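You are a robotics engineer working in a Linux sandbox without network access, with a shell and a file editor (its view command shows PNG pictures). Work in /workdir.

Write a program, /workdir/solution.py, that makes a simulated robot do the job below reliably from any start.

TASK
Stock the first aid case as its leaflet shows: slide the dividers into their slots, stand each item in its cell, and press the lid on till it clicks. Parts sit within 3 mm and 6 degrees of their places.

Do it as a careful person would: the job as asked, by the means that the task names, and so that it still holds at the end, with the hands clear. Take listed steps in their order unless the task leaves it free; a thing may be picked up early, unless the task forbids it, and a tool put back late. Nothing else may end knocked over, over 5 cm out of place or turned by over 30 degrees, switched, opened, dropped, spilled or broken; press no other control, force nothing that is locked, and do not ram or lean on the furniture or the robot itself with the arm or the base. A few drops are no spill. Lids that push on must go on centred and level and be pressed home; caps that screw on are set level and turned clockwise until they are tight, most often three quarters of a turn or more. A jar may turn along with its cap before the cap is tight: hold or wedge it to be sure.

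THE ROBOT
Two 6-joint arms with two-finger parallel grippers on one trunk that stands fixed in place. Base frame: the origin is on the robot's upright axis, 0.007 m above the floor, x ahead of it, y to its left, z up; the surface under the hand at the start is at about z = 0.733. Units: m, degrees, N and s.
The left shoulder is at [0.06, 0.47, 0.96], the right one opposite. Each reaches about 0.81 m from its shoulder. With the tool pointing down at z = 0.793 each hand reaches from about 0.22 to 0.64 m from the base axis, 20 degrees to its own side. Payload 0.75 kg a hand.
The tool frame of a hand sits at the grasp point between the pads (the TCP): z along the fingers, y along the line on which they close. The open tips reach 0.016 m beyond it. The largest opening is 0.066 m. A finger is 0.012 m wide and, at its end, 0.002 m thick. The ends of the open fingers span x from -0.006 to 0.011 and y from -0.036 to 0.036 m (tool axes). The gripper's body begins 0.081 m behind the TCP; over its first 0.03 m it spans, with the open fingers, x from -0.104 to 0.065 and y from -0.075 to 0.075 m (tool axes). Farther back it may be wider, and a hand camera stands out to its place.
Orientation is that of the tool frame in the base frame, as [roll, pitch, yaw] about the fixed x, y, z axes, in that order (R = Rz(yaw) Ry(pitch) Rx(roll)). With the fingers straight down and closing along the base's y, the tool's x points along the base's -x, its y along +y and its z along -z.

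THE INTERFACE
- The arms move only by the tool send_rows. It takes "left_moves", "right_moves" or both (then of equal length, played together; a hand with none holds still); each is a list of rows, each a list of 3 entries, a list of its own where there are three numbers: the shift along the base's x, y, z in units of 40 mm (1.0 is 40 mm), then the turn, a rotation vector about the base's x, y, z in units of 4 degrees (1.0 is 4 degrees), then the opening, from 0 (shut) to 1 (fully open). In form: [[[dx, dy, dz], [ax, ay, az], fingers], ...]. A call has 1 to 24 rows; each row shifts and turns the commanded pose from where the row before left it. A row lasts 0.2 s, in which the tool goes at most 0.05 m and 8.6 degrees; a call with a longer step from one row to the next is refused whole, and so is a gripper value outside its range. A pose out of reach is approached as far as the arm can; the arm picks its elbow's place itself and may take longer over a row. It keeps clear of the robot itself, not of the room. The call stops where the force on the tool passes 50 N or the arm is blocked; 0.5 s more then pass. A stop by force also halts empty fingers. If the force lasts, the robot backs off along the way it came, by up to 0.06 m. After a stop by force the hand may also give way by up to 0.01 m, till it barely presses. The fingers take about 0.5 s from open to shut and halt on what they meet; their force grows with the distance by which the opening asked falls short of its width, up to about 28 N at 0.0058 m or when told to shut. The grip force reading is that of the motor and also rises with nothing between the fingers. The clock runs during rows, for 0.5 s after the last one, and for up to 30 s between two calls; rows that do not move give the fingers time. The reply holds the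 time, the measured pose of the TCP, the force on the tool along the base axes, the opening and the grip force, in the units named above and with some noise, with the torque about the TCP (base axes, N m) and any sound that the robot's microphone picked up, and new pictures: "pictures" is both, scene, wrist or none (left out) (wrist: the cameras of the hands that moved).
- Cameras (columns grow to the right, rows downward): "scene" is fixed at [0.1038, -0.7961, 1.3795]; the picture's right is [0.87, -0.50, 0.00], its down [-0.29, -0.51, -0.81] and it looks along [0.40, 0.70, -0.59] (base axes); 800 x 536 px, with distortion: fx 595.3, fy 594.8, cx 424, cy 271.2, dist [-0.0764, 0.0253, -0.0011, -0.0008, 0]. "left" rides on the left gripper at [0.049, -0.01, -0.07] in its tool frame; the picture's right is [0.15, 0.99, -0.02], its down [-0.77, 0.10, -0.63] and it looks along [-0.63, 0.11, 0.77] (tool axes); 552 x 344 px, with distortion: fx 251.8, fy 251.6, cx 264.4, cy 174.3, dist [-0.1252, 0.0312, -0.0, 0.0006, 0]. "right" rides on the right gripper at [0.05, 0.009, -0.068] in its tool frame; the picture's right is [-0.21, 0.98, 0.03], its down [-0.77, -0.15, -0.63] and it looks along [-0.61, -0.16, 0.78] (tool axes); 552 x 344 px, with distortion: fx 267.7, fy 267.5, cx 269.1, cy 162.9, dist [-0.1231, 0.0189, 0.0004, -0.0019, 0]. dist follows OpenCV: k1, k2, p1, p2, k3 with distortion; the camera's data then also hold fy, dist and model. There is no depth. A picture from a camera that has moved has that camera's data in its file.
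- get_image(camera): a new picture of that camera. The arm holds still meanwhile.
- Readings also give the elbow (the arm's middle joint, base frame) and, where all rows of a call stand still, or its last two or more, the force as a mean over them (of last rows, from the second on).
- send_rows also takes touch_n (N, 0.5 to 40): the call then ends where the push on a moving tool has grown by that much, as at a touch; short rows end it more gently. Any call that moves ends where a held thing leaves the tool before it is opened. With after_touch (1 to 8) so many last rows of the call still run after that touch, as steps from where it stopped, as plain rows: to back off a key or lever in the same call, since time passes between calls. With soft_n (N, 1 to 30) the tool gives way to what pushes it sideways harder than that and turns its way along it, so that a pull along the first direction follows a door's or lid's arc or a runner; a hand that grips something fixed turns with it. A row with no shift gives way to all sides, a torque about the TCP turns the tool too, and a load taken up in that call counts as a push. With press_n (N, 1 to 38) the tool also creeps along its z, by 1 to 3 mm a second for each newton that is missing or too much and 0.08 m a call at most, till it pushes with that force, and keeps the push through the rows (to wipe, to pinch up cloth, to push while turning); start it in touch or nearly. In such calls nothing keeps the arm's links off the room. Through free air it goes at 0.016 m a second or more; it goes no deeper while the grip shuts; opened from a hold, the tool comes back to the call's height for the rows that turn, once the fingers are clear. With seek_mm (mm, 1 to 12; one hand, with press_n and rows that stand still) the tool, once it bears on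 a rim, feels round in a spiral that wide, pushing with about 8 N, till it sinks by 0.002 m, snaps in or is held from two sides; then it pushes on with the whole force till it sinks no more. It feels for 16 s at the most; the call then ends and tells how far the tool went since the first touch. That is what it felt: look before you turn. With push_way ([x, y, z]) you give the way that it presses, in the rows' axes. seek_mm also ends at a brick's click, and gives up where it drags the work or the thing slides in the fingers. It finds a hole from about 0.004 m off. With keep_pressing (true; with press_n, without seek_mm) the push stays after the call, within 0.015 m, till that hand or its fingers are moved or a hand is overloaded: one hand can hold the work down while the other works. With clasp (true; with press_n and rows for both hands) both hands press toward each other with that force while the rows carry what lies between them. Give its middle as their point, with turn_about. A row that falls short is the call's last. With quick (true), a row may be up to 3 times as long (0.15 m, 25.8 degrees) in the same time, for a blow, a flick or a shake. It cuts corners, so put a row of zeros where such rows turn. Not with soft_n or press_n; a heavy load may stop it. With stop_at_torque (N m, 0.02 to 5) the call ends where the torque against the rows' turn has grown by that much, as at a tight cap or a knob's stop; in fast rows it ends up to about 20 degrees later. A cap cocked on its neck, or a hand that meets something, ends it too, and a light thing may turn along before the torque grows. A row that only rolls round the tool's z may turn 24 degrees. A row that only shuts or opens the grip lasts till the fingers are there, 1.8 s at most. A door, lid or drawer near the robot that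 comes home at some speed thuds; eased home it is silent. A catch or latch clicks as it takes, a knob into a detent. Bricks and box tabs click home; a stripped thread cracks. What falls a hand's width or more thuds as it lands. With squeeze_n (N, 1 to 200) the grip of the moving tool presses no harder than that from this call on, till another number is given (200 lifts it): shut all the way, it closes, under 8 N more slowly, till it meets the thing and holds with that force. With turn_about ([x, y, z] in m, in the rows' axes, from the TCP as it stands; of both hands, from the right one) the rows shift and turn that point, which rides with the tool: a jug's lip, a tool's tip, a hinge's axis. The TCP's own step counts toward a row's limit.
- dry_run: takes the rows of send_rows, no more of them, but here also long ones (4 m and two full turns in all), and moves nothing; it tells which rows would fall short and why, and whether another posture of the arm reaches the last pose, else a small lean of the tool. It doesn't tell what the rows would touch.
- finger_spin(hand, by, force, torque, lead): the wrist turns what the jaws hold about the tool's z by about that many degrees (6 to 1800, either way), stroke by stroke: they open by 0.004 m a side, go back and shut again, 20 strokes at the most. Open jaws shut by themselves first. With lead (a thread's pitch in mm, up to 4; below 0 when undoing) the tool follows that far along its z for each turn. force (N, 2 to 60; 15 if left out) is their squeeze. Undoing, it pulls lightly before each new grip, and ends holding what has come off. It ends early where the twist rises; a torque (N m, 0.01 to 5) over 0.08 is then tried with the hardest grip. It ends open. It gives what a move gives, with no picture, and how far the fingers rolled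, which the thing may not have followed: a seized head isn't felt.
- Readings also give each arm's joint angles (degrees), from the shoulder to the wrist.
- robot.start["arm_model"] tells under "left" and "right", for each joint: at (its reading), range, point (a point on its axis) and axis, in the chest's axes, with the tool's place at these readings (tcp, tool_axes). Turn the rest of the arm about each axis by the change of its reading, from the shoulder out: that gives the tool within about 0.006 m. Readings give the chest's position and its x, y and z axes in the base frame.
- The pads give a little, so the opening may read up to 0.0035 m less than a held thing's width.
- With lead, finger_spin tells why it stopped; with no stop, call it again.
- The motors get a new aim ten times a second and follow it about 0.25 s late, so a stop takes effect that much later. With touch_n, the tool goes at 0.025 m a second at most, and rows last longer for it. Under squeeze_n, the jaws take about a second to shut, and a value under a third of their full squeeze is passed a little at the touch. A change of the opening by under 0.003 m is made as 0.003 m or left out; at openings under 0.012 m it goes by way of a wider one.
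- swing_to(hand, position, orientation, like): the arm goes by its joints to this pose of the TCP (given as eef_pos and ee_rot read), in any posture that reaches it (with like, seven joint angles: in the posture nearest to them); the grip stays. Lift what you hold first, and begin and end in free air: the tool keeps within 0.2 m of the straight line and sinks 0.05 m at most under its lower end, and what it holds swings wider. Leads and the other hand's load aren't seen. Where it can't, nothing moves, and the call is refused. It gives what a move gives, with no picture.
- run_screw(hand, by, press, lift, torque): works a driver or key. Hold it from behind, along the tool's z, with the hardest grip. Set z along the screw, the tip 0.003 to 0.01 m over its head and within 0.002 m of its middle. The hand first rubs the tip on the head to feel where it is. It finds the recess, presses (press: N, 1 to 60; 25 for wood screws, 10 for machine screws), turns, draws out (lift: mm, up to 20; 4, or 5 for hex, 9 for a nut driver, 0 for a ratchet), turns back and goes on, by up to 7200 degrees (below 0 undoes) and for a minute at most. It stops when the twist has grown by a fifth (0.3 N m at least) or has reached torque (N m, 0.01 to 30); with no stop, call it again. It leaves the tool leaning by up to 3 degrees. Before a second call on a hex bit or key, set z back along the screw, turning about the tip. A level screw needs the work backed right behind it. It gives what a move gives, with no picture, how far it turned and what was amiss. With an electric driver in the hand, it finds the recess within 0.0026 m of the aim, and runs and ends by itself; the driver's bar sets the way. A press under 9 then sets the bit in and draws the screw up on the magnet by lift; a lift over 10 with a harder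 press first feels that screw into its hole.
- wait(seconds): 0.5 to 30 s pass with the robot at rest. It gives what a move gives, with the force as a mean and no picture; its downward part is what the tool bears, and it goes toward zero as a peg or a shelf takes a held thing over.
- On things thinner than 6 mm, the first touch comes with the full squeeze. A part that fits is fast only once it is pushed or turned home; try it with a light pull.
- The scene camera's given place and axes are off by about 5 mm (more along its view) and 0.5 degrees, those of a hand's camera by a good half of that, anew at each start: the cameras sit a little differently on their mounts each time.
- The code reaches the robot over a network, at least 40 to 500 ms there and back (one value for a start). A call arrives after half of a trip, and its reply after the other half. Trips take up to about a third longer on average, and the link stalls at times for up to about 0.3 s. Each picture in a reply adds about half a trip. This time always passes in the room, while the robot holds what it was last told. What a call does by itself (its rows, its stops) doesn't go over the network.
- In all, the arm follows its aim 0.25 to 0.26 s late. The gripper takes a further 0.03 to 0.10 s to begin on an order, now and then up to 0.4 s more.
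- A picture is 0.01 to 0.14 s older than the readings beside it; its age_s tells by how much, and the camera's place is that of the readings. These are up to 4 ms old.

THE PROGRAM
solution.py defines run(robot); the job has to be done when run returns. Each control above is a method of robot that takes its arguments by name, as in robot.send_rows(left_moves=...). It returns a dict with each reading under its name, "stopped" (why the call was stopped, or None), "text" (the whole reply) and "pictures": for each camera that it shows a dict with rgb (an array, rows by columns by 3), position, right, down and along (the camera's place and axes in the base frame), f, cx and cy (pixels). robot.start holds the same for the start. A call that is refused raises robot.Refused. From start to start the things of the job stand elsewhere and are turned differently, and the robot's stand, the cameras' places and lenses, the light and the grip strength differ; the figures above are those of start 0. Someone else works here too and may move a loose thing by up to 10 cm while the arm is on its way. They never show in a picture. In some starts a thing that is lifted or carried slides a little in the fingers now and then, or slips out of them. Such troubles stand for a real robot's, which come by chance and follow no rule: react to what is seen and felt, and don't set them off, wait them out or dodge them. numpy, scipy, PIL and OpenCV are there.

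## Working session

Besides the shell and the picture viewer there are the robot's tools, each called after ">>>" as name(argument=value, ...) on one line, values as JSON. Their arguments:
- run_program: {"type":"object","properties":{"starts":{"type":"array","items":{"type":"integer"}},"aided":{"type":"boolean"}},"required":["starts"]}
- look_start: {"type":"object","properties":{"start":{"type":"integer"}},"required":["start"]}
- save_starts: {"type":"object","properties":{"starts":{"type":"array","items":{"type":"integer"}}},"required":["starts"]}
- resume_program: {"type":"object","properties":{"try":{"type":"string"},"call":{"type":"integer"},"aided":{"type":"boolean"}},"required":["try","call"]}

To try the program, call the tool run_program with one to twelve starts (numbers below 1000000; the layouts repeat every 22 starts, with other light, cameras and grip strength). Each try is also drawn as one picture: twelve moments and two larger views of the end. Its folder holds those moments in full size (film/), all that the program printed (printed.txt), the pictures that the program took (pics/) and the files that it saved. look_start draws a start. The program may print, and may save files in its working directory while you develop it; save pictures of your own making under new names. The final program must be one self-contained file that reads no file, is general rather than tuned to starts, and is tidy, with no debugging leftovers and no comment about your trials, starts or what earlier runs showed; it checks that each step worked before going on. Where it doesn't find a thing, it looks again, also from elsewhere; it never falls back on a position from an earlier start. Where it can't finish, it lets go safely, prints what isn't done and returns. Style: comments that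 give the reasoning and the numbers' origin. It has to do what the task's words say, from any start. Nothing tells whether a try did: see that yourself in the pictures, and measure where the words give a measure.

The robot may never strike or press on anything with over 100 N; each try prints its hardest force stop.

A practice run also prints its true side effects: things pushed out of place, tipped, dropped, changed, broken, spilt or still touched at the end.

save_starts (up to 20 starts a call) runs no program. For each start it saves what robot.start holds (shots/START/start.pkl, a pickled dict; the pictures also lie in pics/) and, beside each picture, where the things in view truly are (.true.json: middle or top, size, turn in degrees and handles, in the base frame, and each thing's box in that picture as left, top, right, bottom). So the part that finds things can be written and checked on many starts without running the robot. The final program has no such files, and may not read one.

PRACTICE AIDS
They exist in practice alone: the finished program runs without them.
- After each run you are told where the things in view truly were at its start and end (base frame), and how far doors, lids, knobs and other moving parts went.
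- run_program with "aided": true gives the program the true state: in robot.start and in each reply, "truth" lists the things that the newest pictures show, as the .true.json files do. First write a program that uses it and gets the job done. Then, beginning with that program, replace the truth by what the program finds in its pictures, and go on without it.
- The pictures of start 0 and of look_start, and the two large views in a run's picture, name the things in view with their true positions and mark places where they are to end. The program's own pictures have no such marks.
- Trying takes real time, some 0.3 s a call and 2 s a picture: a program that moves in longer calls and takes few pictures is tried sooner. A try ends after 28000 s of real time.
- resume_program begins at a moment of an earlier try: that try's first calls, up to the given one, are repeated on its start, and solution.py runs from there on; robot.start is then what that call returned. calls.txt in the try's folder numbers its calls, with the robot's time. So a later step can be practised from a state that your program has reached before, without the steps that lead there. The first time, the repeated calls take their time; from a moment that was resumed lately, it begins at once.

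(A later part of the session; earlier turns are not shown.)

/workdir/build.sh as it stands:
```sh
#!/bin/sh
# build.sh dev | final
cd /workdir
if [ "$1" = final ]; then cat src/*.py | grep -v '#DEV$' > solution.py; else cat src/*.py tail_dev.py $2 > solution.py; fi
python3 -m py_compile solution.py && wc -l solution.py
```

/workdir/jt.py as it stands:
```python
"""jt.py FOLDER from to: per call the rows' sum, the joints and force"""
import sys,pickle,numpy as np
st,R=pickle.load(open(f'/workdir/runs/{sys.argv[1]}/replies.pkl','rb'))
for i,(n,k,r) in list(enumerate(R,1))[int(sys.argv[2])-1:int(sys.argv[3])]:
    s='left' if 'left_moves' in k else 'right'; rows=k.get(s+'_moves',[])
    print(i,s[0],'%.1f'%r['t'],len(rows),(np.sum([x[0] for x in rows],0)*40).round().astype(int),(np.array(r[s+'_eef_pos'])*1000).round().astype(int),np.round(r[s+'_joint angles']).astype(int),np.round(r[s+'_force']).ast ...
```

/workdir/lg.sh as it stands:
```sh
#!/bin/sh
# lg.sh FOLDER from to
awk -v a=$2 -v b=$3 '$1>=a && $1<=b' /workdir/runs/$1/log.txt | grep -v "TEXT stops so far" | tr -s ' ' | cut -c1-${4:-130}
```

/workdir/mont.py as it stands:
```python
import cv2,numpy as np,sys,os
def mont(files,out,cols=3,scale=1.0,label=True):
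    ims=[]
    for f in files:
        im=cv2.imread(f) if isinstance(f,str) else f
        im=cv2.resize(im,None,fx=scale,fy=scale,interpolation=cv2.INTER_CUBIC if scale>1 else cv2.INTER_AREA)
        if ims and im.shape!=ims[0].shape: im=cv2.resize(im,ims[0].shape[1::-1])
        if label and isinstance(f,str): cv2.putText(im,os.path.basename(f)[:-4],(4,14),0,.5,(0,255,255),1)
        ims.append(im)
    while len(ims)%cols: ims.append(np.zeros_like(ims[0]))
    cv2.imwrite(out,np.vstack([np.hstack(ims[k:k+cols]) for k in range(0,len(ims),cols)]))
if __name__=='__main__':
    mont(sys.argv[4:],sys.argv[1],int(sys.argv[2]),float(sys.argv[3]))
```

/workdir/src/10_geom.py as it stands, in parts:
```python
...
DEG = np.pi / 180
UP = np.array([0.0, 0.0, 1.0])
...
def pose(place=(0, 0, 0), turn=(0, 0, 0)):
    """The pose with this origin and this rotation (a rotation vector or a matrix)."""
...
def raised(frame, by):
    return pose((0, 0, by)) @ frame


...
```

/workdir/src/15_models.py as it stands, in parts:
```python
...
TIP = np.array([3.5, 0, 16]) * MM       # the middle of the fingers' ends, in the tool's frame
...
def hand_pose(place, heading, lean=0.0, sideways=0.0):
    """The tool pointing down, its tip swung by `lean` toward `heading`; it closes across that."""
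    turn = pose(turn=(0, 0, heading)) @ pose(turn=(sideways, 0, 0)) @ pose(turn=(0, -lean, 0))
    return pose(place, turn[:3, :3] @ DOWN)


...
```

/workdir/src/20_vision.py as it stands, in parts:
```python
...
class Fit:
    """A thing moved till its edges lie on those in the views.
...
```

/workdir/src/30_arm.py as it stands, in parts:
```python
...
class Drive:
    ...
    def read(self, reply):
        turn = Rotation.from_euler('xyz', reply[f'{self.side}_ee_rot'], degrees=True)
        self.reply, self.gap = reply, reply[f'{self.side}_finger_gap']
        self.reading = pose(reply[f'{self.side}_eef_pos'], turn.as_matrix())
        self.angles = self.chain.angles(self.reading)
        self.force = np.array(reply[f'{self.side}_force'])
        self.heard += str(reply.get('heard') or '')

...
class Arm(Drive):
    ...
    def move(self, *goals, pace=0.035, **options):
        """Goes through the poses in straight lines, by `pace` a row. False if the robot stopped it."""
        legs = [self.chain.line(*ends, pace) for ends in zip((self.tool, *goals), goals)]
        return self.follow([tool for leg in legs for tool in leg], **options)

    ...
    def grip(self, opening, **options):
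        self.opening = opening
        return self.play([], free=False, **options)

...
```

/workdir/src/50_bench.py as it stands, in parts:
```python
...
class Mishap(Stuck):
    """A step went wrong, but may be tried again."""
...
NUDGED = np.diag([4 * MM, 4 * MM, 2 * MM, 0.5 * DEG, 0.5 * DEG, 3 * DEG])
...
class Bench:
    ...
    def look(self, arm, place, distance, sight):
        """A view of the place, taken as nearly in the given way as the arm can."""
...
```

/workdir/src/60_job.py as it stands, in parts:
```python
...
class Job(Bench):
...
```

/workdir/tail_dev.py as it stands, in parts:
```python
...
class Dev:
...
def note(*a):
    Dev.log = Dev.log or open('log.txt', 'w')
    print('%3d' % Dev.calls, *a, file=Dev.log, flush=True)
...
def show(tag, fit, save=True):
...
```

```bash
cd /workdir && export OMP_NUM_THREADS=1 && python3 ev.py 022 | cut -c1-900; python3 sm.py 022_start12 022_start62 022_start69 022_start60 | cut -c1-130 | head -75
```

```text
022_start1 48 case divider slides [10,0,-9]; 81 first aid ca [467,89,762]->[472,97,762] t0; 107 case divider slides [-16,-1,-14]; 109 case divider slides [2,-2,0]; 118 first aid ca [472,96,762]->[468,91,762] t0; 127 case divider slides [0,-3,0]; 183 case divider slides [-3,-1,-1]; 214 first aid ca [462,85,762]->[458,80,762] t0; 266 iodine bottl slides [3,-1,3]; 366 bandage stri slides [-1,-2,-3]
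022_start12 77 case divider [454,137,800]->[453,136,777] t0; 129 case divider slides [-13,0,-17]; 130 case divider slides [1,2,26]
022_start60 99 case divider slides [3,-2,-1]; 212 iodine bottl slides [0,0,5]; 242 first aid ca [401,54,752]->[396,58,752] t0
022_start61 31 first aid ca [539,-1,753]->[531,3,753] t0; 32 first aid ca [531,3,753]->[523,2,753] t0; 33 first aid ca [523,2,753]->[512,4,753] t0; 34 first aid ca [512,4,753]->[498,4,753] t0; 35 first aid ca [498,4,753]->[486,-2,754] t1; 36 first aid ca [486,-2,754]->[471,-5,754] t0; 199 exam glove b slides [-1,0,-5]
022_start62 55 case divider slides [5,-5,-3]; 56 case divider slides [8,6,-11]; 57 first aid ca [351,37,767]->[383,41,767] t0; 60 case divider [340,22,788]->[345,14,783] t87; 62 case divider [342,20,782]->[354,53,787] t97; 65 case divider slides [-4,-2,-9]; 65 first aid ca [397,40,767]->[391,36,767] t0; 66 case divider slides [2,-4,1]; 66 first aid ca [391,36,767]->[382,30,767] t0; 67 case divider [341,30,780]->[345,12,761] t98
022_start63 93 case divider slides [3,0,0]; 104 case divider [281,-336,760]->[465,14,762] t0; 121 case divider [281,-336,760]->[359,14,819] t8; 121 case divider [367,-379,801]->[464,13,762] t0; 277 case divider slides [-2,-2,3]; 278 case divider slides [1,1,-3]; 321 bandage stri slides [0,0,-4]; 350 gauze pad bo slides [0,1,-4]
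022_start64 27 first aid ca [505,36,761]->[558,8,761] t0; 33 first aid ca [558,8,761]->[549,17,761] t0; 42 first aid ca [548,18,761]->[535,24,762] t0; 128 case divider slides [3,1,0]; 301 eye wash bot slides [2,0,4]; 358 elastic band [421,311,773]->[428,300,774] tNone
022_start69 217 exam glove b slides [0,0,5]; 233 iodine bottl slides [1,-2,4]
== 022_start12
== 022_start62
  55 LAG 39 [0. 4.7 1.2 0.6 1.6 -0.9] [64.3 74. 19.5 -8.3 88. -134.6] | divider r c1.7 L20
  55 in hand [5. -1.9 7.4 -1.6 -6.6 3.8 | divider r c1.7 L20
  57 LAG 13 [0.9 0.5 2.4 0.6 0.4 -0. ] [64.9 77.9 18.8 -12.7 94.3 -132.8] | divider r c1.7 L20
  68 LAG 14 [0.9 2. -9.2 -2.8 7.6 5.8] [48.5 62.2 44.4 34.1 73.3 1.2] | divider r c1.7 L20
== 022_start69
  4 surprise 6.1 | 
  10 surprise 7.9 | 
  11 surprise 8.1 | 
  12 surprise 6.4 | 
  209 TEXT heard: crack | exam glov l c0.7 L0
  210 fit held s0.48 c0.59 n232 | exam glov l c0.7 L0
  272 MISHAP the fingers met something at the alcohol wipe box | alcohol w l c2.4 L20
== 022_start60
  230 SEAT cotton ball jar [-0.7 -2.5 -0.2 -0.3 0.6 -0.8] s0.61 | cotton ba l c0.6 L5
  237 fit held s0.42 c0.92 n190 | cold spra l c1.0 L10
  237 in hand [-1.1 1. 4.1 1.1 -1.5 -0.  | cold spra l c1.0 L10
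  238 fit held s0.45 c0.92 n188 | cold spra l c1.0 L10
  238 in hand [-1.2 1.2 4.2 1.3 -1.3 0.  | cold spra l c1.0 L10
  244 fit held s0.38 c0.86 n192 | cold spra l c1.0 L10
  244 CASE NOT SEEN | cold spra l c1.0 L10
  249 fit held s0.39 c0.90 n172 | cold spra l c1.0 L10
  255 fit held s0.32 c0.78 n193 | cold spra l c1.0 L10
  256 fit held s0.34 c0.80 n180 | cold spra l c1.0 L10
```

```bash
cd /workdir && export OMP_NUM_THREADS=1 && python3 jt.py 022_start62 52 58; ./lg.sh 022_start62 43 57 | grep -E "take|now|station|gap"; python3 jt.py 022_start12 126 132; ./lg.sh 022_start12 124 132;  grep -h " gap 4[2-4]" runs/022*/log.txt | awk '{printf "%s ", $4}'; ./lg.sh 022_start69 205 210
```

```text
52 r 220.3 5 [-2 -2 27] [ 450 -328  836] [20 36  0 84  0 81 -3] [ 2  0 -7] 2.2 
53 r 226.2 24 [-77 305  42] [376 -27 886] [  56   41    0   61   -5   75 -104] [ -6 -10   1] 1.9 
54 r 229.0 9 [-20  79 -32] [359  55 857] [  62   52    0   46   -7   72 -135] [1 1 3] 1.9 
55 r 232.9 12 [-31 -26 -76] [341  48 829] [  64   63    0   31   -8   88 -135] [ 5 10 30] 6.3 
56 r 236.2 10 [ -7 -19   3] [307  24 799] [  68   65    0   33  -12   95 -132] [-6 -2 16] 2.2 
57 r 241.6 22 [ 14 -11 -15] [337  18 798] [  65   67    0   30  -13   94 -133] [10 23 21] 2.2 
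58 r 247.0 22 [-2  1  0] [337  15 797] [  65   66    0   31  -13   94 -133] [-4 -6 19] 2.2 
 43 now (353.8 36.8 750.9 y-69.3 t0.0)
 43 take divider right (443.6 -337.3 754.4 y-64.2 t0.0) cost 1.7 tip [ 0. 0. 30.] axis [ -0. -34.2 -94. ]
 50 gap 2.2 22.3
126 r 384.6 5 [  0  -1 -16] [348 118 827] [65 55  0 51 -6 49  7] [0 1 4] 2.2 
127 r 388.1 14 [ -2  -6 -21] [348 115 809] [65 64  0 33 -4 66  5] [-1 -4  2] 2.2 
128 r 389.6 4 [ -2  -4 -24] [348 115 801] [65 65  0 32 -4 66  5] [ -6 -10  13] 2.2 
129 r 390.8 1 [0 0 0] [345 108 781] [65 66  0 33 -4 66  6] [-3 -6  3] 13.2 
130 r 392.6 6 [-2 -5 28] [343 104 806] [65 64  0 33 -4 70  5] [-1 -3  2] 13.2 
131 r 395.6 11 [  0 -44  75] [344  58 870] [52 59  0 35 31 86  2] [12 14 -1] 66.0 
132 r 400.9 22 [ -45 -545  165] [ 298 -483 1053] [ -1  -8   0 104  -3 107  -6] [-7  1 -4] 66.0 
124 fit held (357.1 120.4 800.0 y-34.0 t8.7) s0.82 c0.76 n167
124 in hand [ 0. 0.1 0.4 0.4 -0.2 0. ] [81, 81, 81, 81, 80, 81, 81, 82, 81, 80]
124 fit near (437.7 105.9 748.7 y-34.3 t0.2) s0.67 c0.97 n519
124 truth case divider [-76.3 -37. 72. ] tilt 7 yaw 0 mine [-75.2 -36.7 72.6] tilt 8.7 yaw 0.3
126 corner 7.5 [ 0.5 0.5 1.5 0.1 -0. 0.1]
127 half 22.1 [-1.4 -3.5 -5.7 -0.8 0.2 0.3]
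128 down 30.2 [-2.6 -4.9 1.2 -0.9 0.3 0.4]
131 fit case (436.4 103.6 747.9 y-33.1 t1.4) s0.49 c0.98 n470
8.4 7.8 8.9 9.4 8.7 8.5 9.0 7.7 8.8 9.3 9.5 8.9 9.1 9.4 8.1 8.0 9.0 207 feel [ 0.1 0.4 2. 0. -0. 0.1]
208 gap 41.2 6.5
209 TEXT heard: crack
210 fit held (319.9 138.2 828.6 y-11.8 t3.3) s0.48 c0.59 n232
210 in hand [ 1.1 0.2 -0.8 -0. -3.1 0.6] [46, 45, 39, 37, 35, 36, 44, 48, 40, 45]
210 fit case (438.2 45.4 732.6 y-11.8 t1.5) s0.64 c0.95 n228
210 surprise 4.4 (436.4 47.0 733.6 y-12.1 t0.4) s0.74
```

```bash
cd /workdir && export OMP_NUM_THREADS=1 && ./lg.sh 022_start62 26 56 | grep -E "^ 5[3-6]|station|now"; python3 jt.py 022_start69 208 210;  python3 sm.py 022_start1/ 022_start61 022_start63 022_start64 2>/dev/null| cut -c1-130 | head -50; python3 mont.py v/a.png 2 0.8 runs/022_start69/d210*held.jpg runs/022_start60/d238*held.jpg runs/022_start12/d131*case.jpg $(ls runs/022_start63/d3[34]*held.jpg | head -2 | tail -1)
```

```text
 26 station (358.8 39.6 749.2 y-69.0 t0.0) room [27.6 27. 26.6 26.8 26.6 26.2 25.6 25.6 25.5]
 43 now (353.8 36.8 750.9 y-69.3 t0.0)
 54 fit held (366.5 55.0 812.3 y111.0 t8.3) s0.82 c0.86 n136
 54 in hand [ 0.6 -0.3 -2.3 0.8 -1. 0.4] [80, 80, 78, 77, 72, 79, 81, 82, 79, 67]
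 54 fit case (355.8 36.3 750.1 y-69.2 t0.2) s0.70 c1.00 n525
 54 surprise 1.8 (355.6 36.1 750.2 y-69.2 t0.1) s0.70
 55 LAG 39 [ 0. 4.7 1.2 0.6 1.6 -0.9] [ 64.3 74. 19.5 -8.3 88. -134.6]
 55 fit held (347.4 46.0 791.0 y112.6 t13.2) s0.55 c0.88 n117
 55 in hand [ 5. -1.9 7.4 -1.6 -6.6 3.8] [38, 37, 39, 37, 34, 40, 39, 40, 44, 55]
 55 fit near (355.2 33.9 750.3 y-69.3 t0.1) s0.73 c0.98 n556
 55 truth case divider [-16.9 3.6 57. ] tilt 15 yaw 1 mine [-14.2 1.9 62. ] tilt 13.2 yaw 1.8
208 l 565.9 1 [0 0 0] [583 269 791] [ 22  53   0  57  -2  69 -36] [-3  1  3] 41.2 
209 l 567.8 6 [ 5 -3 60] [583 268 829] [ 22  50   0  56  -1  74 -36] [ 2 -1 -6] 37.1 crack
210 l 571.8 14 [-269 -127   40] [320 140 883] [52 19  0 99 -2 61 34] [  8 -10  -3] 35.6 
== 022_start61
  248 SEAT cotton ball jar [-2.7 0.1 -0.4 0.6 0.2 0.7] s0.79 | cotton ba l c0.6 L5
  359 fit held s0.47 c0.85 n89 | elastic b l c2.6 L30
  360 fit held s0.42 c0.91 n92 | elastic b l c2.6 L30
  369 SEAT elastic bandage [-1.5 3.9 -0.2 0.4 0.4 0.1] s0.56 | elastic b l c2.6 L30
  379 LAG 14 [0.3 1.5 0.3 0.1 0.4 -0.8] [57.9 70.3 21.2 -14.6 79.7 -110.9] | lid r c1.7 L22
  389 STOPPED stopped in row 7 (right hand): the force on the tool passed its limit at 52 N (the readings are from after the stop)
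  389 SHORT [-17.3 -34.4 -90. ] [59.2 71.8 23.2 -16.2 67.2 -108.7] | lid r c1.7 L22
== 022_start63
  95 SEAT divider [-2.5 0.3 -0.1 -0.1 2.5 3.5] s0.64 | divider r c1.1 L15
  243 SEAT cotton ball jar [2.6 -1.5 -0.1 -0.7 0.3 0.9] s0.74 | cotton ba l c0.6 L5
  263 SEAT cold spray can [-2.7 0.7 -0.9 -0.4 1.7 0.3] s0.62 | cold spra l c0.9 L10
  340 fit held s0.49 c0.70 n230 | gauze pad l c1.4 L10
  344 fit held s0.29 c0.67 n253 | gauze pad l c1.4 L10
  345 fit held s0.27 c0.69 n245 | gauze pad l c1.4 L10
  352 fit held s0.28 c0.74 n204 | gauze pad l c1.4 L10
  353 fit held s0.28 c0.72 n284 | gauze pad l c1.4 L10
  353 in hand [-6.8 0.8 1.2 1.6 8.7 -0.1 | gauze pad l c1.4 L10
== 022_start64
  28 surprise 28.1 | 
  29 surprise 18.6 | 
  219 SEAT exam glove box [-3.4 0.5 -0.4 -0.7 -0.2 0.1] s0.89 | exam glov l c0.8 L0
  251 SEAT cotton ball jar [-3.1 -0.4 -0.1 -0. 0.3 0.1] s0.77 | cotton ba l c0.8 L5
  292 fit held s0.47 c0.92 n180 | eye wash  l c0.4 L0
  303 SEAT eye wash bottle [-3.4 0.3 0.2 -0.6 0.1 -0.2] s0.58 | eye wash  l c0.4 L0
  359 fit held s0.16 c0.33 n184 | elastic b l c2.2 L25
  360 fit held s0.31 c0.76 n182 | elastic b l c2.2 L25
  368 SEAT elastic bandage [5.6 -0.9 0.4 0.4 0.9 -0.4] s0.27 | elastic b l c2.2 L25
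  386 TEXT heard: snap | lid r c1.1 L10
```

View /workdir/v/a.png

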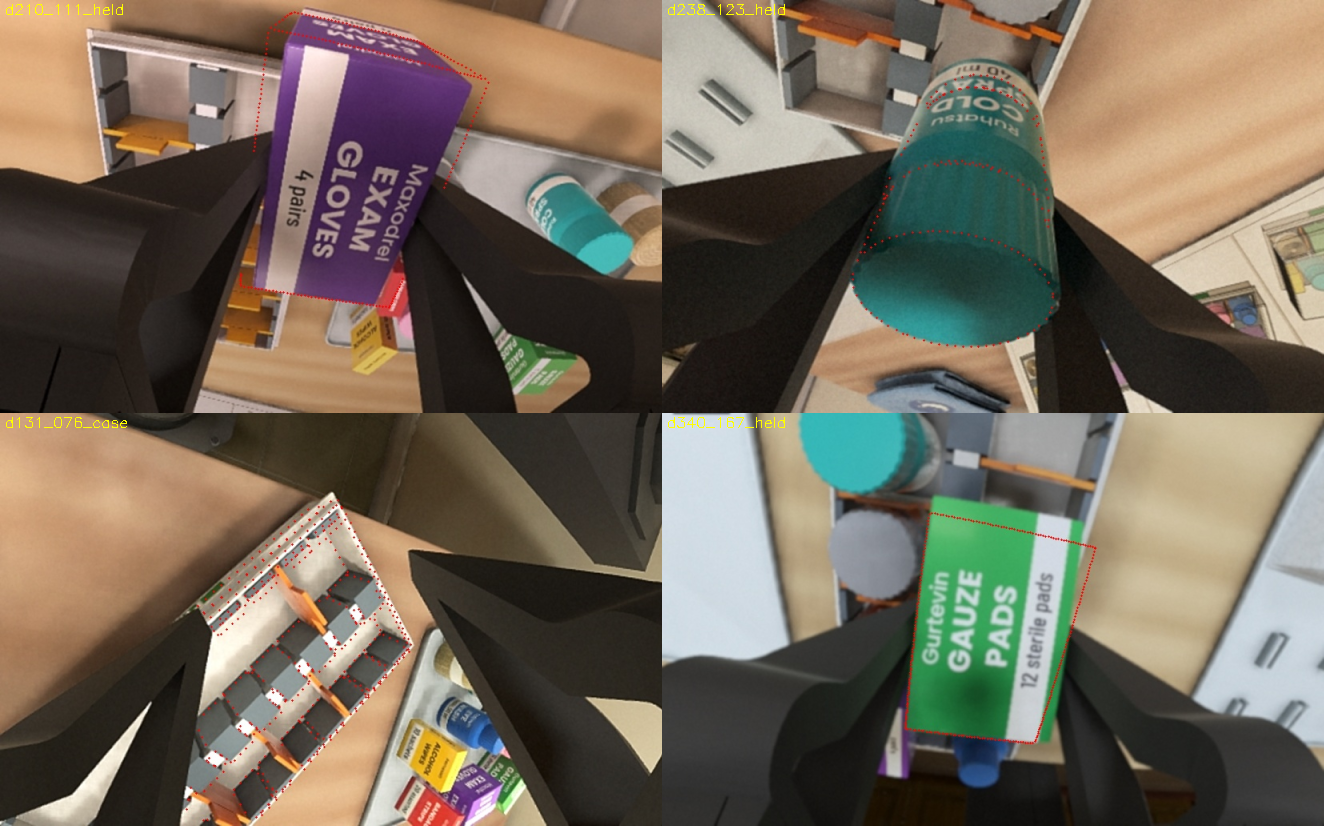

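```bash
cd /workdir && export OMP_NUM_THREADS=1
grep -h -A8 "take elastic" runs/02[12]*/log.txt | grep -E "take| gap" | sed 's/(.*)//' | tr -s ' ' | cut -c1-90 | paste - - ; python3 jt.py 022_start64 356 359; python3 mont.py v/a.png 3 0.6 runs/022_start61/d360*held.jpg runs/022_start61/d369*after.jpg runs/021_start2/d364*held.jpg runs/020_start0/d322*held.jpg runs/022_start64/d35[0-9]*before.jpg runs/019_start0/d335_012_all.jpg
```

```text
356 take elastic bandage left cost 0.7 tip [ 0. 0. 37.] axis [ 8.7 0. -99.6]	361 gap 34.8 0.3
329 take elastic bandage left cost 0.7 tip [ 0. 0. 37.] axis [ 8.7 0. -99.6]	334 gap 32.1 0.3
337 take elastic bandage left cost 3.5 tip [ 0. 0. 43.] axis [-57.4 0. -81.9]	342 gap 31.7 0.6
395 take elastic bandage left cost 1.8 tip [ 0. 0. 37.] axis [ 42.3 0. -90.6]	400 gap 26.2 1.3
352 take elastic bandage left cost 2.6 tip [ 0. 0. 37.] axis [-50. 0. -86.6]	357 gap 26.3 1.1
352 take elastic bandage left cost 2.2 tip [ 0. 0. 37.] axis [ 42.3 0. -90.6]	357 gap 27.2 0.5
356 l 865.9 6 [  0  -1 -26] [419 315 798] [ 34  22   0 119 -39  36  99] [ 2 -2  5] 54.3 
357 l 871.5 1 [0 0 0] [419 315 797] [ 34  22   0 119 -39  36  99] [-1  2  3] 27.2 
358 l 873.3 6 [ 6 -5 52] [418 314 836] [ 34  16   0 118 -34  42  93] [-1  1 -8] 27.2 
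359 l 878.3 20 [ -28 -406   50] [397 -94 895] [62 55  0 36 -8 67 23] [ 2 -4  4] 27.2 
```

View /workdir/v/a.png

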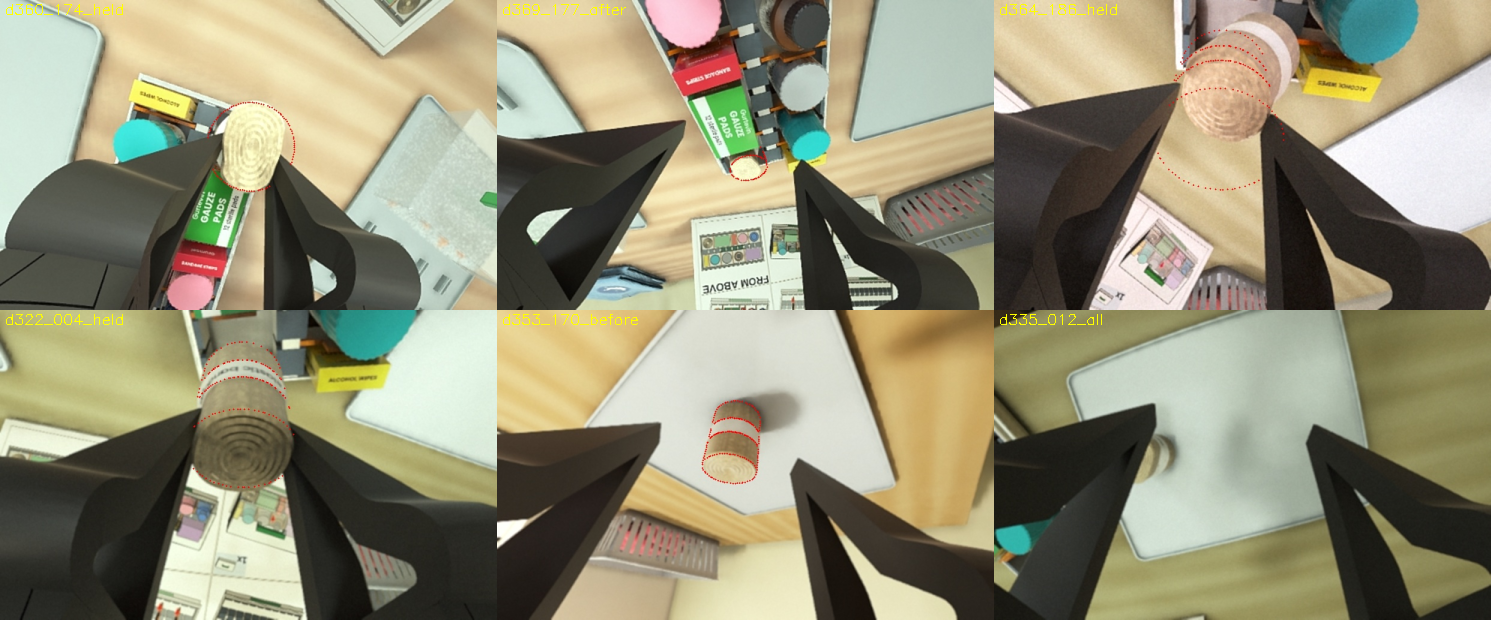

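```bash
cd /workdir && echo "022_start64 352" > resume.txt && cat > exp_b.py <<'E'

def work(self):
    arm = self.left; thing = [t for t in self.loose if 'elastic' in t.name][0]; self.loose.remove(thing)
    def tr(): return [np.array(t['centre']) * 1000 for t in Dev.truth if 'elastic' in t['name']]
    def see(tag):
        nonlocal thing
        self.loose.append(thing); v = self.look(arm, thing.middle, 0.17, (5, 0, 0)); self.loose.remove(thing)
        f = max((Fit(thing, [v], (), NUDGED, (12, 8, 5, 3, 2), (a, b, 0, 0, 0, 0)) for a in (-2, 0, 2) for b in (-2, 0, 2)), key=lambda f: f.quality); show(tag, f); thing = f.thing
    for sq, shut, lean, head in ((1, 0, 0, -25), (1.5, 0, 25, 60), (2, 0, 25, 20), (3, 0, 25, 60)):
        see('before')
        tool = hand_pose(thing.place + 0.035 * UP, head * DEG, lean * DEG) @ pose(-TIP)
        arm.opening = 0.052; arm.move(raised(tool, 0.06), raised(tool, .03), pace=.02); arm.move(tool, pace=.008); a = tr()
        arm.grip(shut, squeeze_n=sq); note('G', sq, arm.gap, arm.reply['left_gripper_force'], a, tr())
        for h in (.04, .08, .04, 0.001):
            arm.move(raised(tool, h), pace=.015); note('G  ', h, arm.gap, arm.reply['left_gripper_force'], tr())
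        arm.grip(.055); arm.move(raised(tool, .05))
        see('after')
        for _ in range(3): arm.read(arm.robot.wait(seconds=30))
    see('before')
Job.work = work
E
./build.sh dev exp_b.py
```

```text
1753 solution.py
```

>>> resume_program(try="022_start64", call=352, aided=true)

```text
start 64: the program ran to its end; ended at 1332 s after 60 calls; force stops 0; side effects: none; picture: runs/023_start64/film.png
truly, at the start (base frame, m): first aid case middle [0.505, 0.036, 0.761], turned -103.0 degrees; case divider middle [0.34, -0.186, 0.769], turned 89.0 degrees; case divider middle [0.33, -0.206, 0.769], turned 91.0 degrees; case divider middle [0.313, -0.309, 0.769], turned 71.0 degrees; case divider middle [0.312, -0.327, 0.769], turned 74.0 degrees; case divider middle [0.408, -0.18, 0.769], turned 83.0 degrees; case divider middle [0.404, -0.247, 0.769], turned 83.0 degrees; case divider middle [0.409, -0.284, 0.769], turned 93.0 degrees; case divider middle [0.374, -0.381, 0.769], turned 66.0 degrees; eye wash bottle middle [0.451, 0.457, 0.781], turned -174.0 degrees; burn gel jar middle [0.367, 0.352, 0.775], turned -12.0 degrees; bandage strip box middle [0.509, 0.266, 0.78], turned 91.0 degrees; gauze pad box middle [0.51, 0.347, 0.776], turned 42.0 degrees; elastic bandage middle [0.422, 0.31, 0.774]; exam glove box middle [0.519, 0.446, 0.778], turned -93.0 degrees; iodine bottle middle [0.427, 0.371, 0.782], turned -175.0 degrees
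truly, at the end (base frame, m): first aid case middle [0.42, 0.029, 0.761], turned -40.0 degrees; case divider middle [0.378, 0.018, 0.771], turned 140.0 degrees; case divider middle [0.34, 0.05, 0.771], turned 140.0 degrees; case divider middle [0.398, 0.002, 0.771], turned 140.0 degrees; case divider middle [0.403, 0.088, 0.771], turned 140.0 degrees; case divider middle [0.519, -0.007, 0.771], turned 140.0 degrees; eye wash bottle middle [0.318, 0.068, 0.783], turned 138.0 degrees; burn gel jar middle [0.36, 0.033, 0.777], turned -42.0 degrees; bandage strip box middle [0.388, 0.011, 0.782], turned 140.0 degrees; gauze pad box middle [0.425, -0.022, 0.778], turned -40.0 degrees; elastic bandage middle [0.42, 0.311, 0.774]; exam glove box middle [0.372, 0.115, 0.78], turned 141.0 degrees; iodine bottle middle [0.423, 0.073, 0.784], turned 71.0 degrees; cotton ball jar middle [0.459, 0.042, 0.777], turned -59.0 degrees; cold spray can middle [0.499, 0.009, 0.785], turned -18.0 degrees; alcohol wipe box middle [0.528, -0.013, 0.779], turned 140.0 degrees
calls 412 cpu 3
```

```bash
cd /workdir && grep " G " runs/023*/log.txt | sed 's/array//g' | tr -d '()' | tr -s ' '; python3 - <<'E'
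import cv2,glob,numpy as np
F=sorted(glob.glob('/workdir/runs/023*/d*.jpg')); 
cv2.imwrite('/workdir/v/a.png',np.hstack([cv2.imread(f)[110:330,330:500] for f in F])); print([f.split('_')[-1] for f in F])
E
```

```text
356 G 1 0.033 0.2 [[422., 310., 774.]] [[421., 310., 774.]]
357 G 0.04 0.0293 1.1 [[421., 310., 814.]]
358 G 0.08 0.0291 0.6 [[420., 310., 853.]]
359 G 0.04 0.0291 0.9 [[421., 310., 813.]]
360 G 0.001 0.0291 0.5 [[421., 311., 775.]]
371 G 1.5 0.0299 1.0 [[421., 311., 774.]] [[421., 312., 774.]]
372 G 0.04 0.0263 1.8 [[420., 312., 814.]]
373 G 0.08 0.0263 1.4 [[420., 312., 854.]]
374 G 0.04 0.0263 1.0 [[421., 311., 815.]]
375 G 0.001 0.0263 0.9 [[421., 310., 775.]]
385 G 2 0.0273 1.1 [[421., 310., 774.]] [[420., 310., 775.]]
386 G 0.04 0.0239 2.3 [[420., 311., 815.]]
387 G 0.08 0.0239 1.9 [[420., 310., 854.]]
388 G 0.04 0.0239 2.5 [[420., 309., 815.]]
389 G 0.001 0.0239 2.1 [[421., 310., 777.]]
400 G 3 0.0237 2.0 [[421., 310., 774.]] [[421., 310., 775.]]
401 G 0.04 0.0208 3.5 [[421., 310., 816.]]
402 G 0.08 0.0207 3.4 [[421., 310., 856.]]
403 G 0.04 0.0207 3.6 [[420., 310., 816.]]
404 G 0.001 0.0207 3.2 [[419., 311., 775.]]
['before.jpg', 'after.jpg', 'before.jpg', 'after.jpg', 'before.jpg', 'after.jpg', 'before.jpg', 'after.jpg', 'before.jpg']
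```

```bash
cd /workdir && ls && wc -l src/*.py && cat build.sh
```

```text
__pycache__
ana6.py
ana7.py
ana8.py
ana9.py
build.sh
cal
cal0.pkl
cal10.pkl
cal16.pkl
cam.py
data.py
dev.py
dev_view.py
e5
ed.py
ev.py
exp2.py
exp_b.py
exp_cal.py
exp_survey.py
fing.py
fingers.pkl
fitcase.py
fitfinger.py
jt.py
kin.py
lg.sh
mont.py
mounts.pkl
old_chain.py
pics
plot.py
replay.py
resume.txt
runs
shots
sm.py
solution.py
src
start0
stop_at.txt
t.py
t_case.py
t_div.py
t_fing.py
t_items.py
t_k.py
t_l.py
t_leaf.py
t_leaf2.py
t_map.py
t_map2.py
t_plan.py
t_round.py
t_round2.py
t_shape.py
t_shape2.py
t_station.py
t_tray.py
t_tray2.py
tail_dev.py
tr.py
v
  215 src/10_geom.py
  136 src/15_models.py
  273 src/20_vision.py
  255 src/30_arm.py
   69 src/40_case.py
   42 src/42_leaflet.py
  146 src/45_plan.py
  213 src/50_bench.py
  286 src/60_job.py
 1635 total
#!/bin/sh
# build.sh dev | final
cd /workdir
if [ "$1" = final ]; then cat src/*.py | grep -v '#DEV$' > solution.py; else cat src/*.py tail_dev.py $2 > solution.py; fi
python3 -m py_compile solution.py && wc -l solution.py
```

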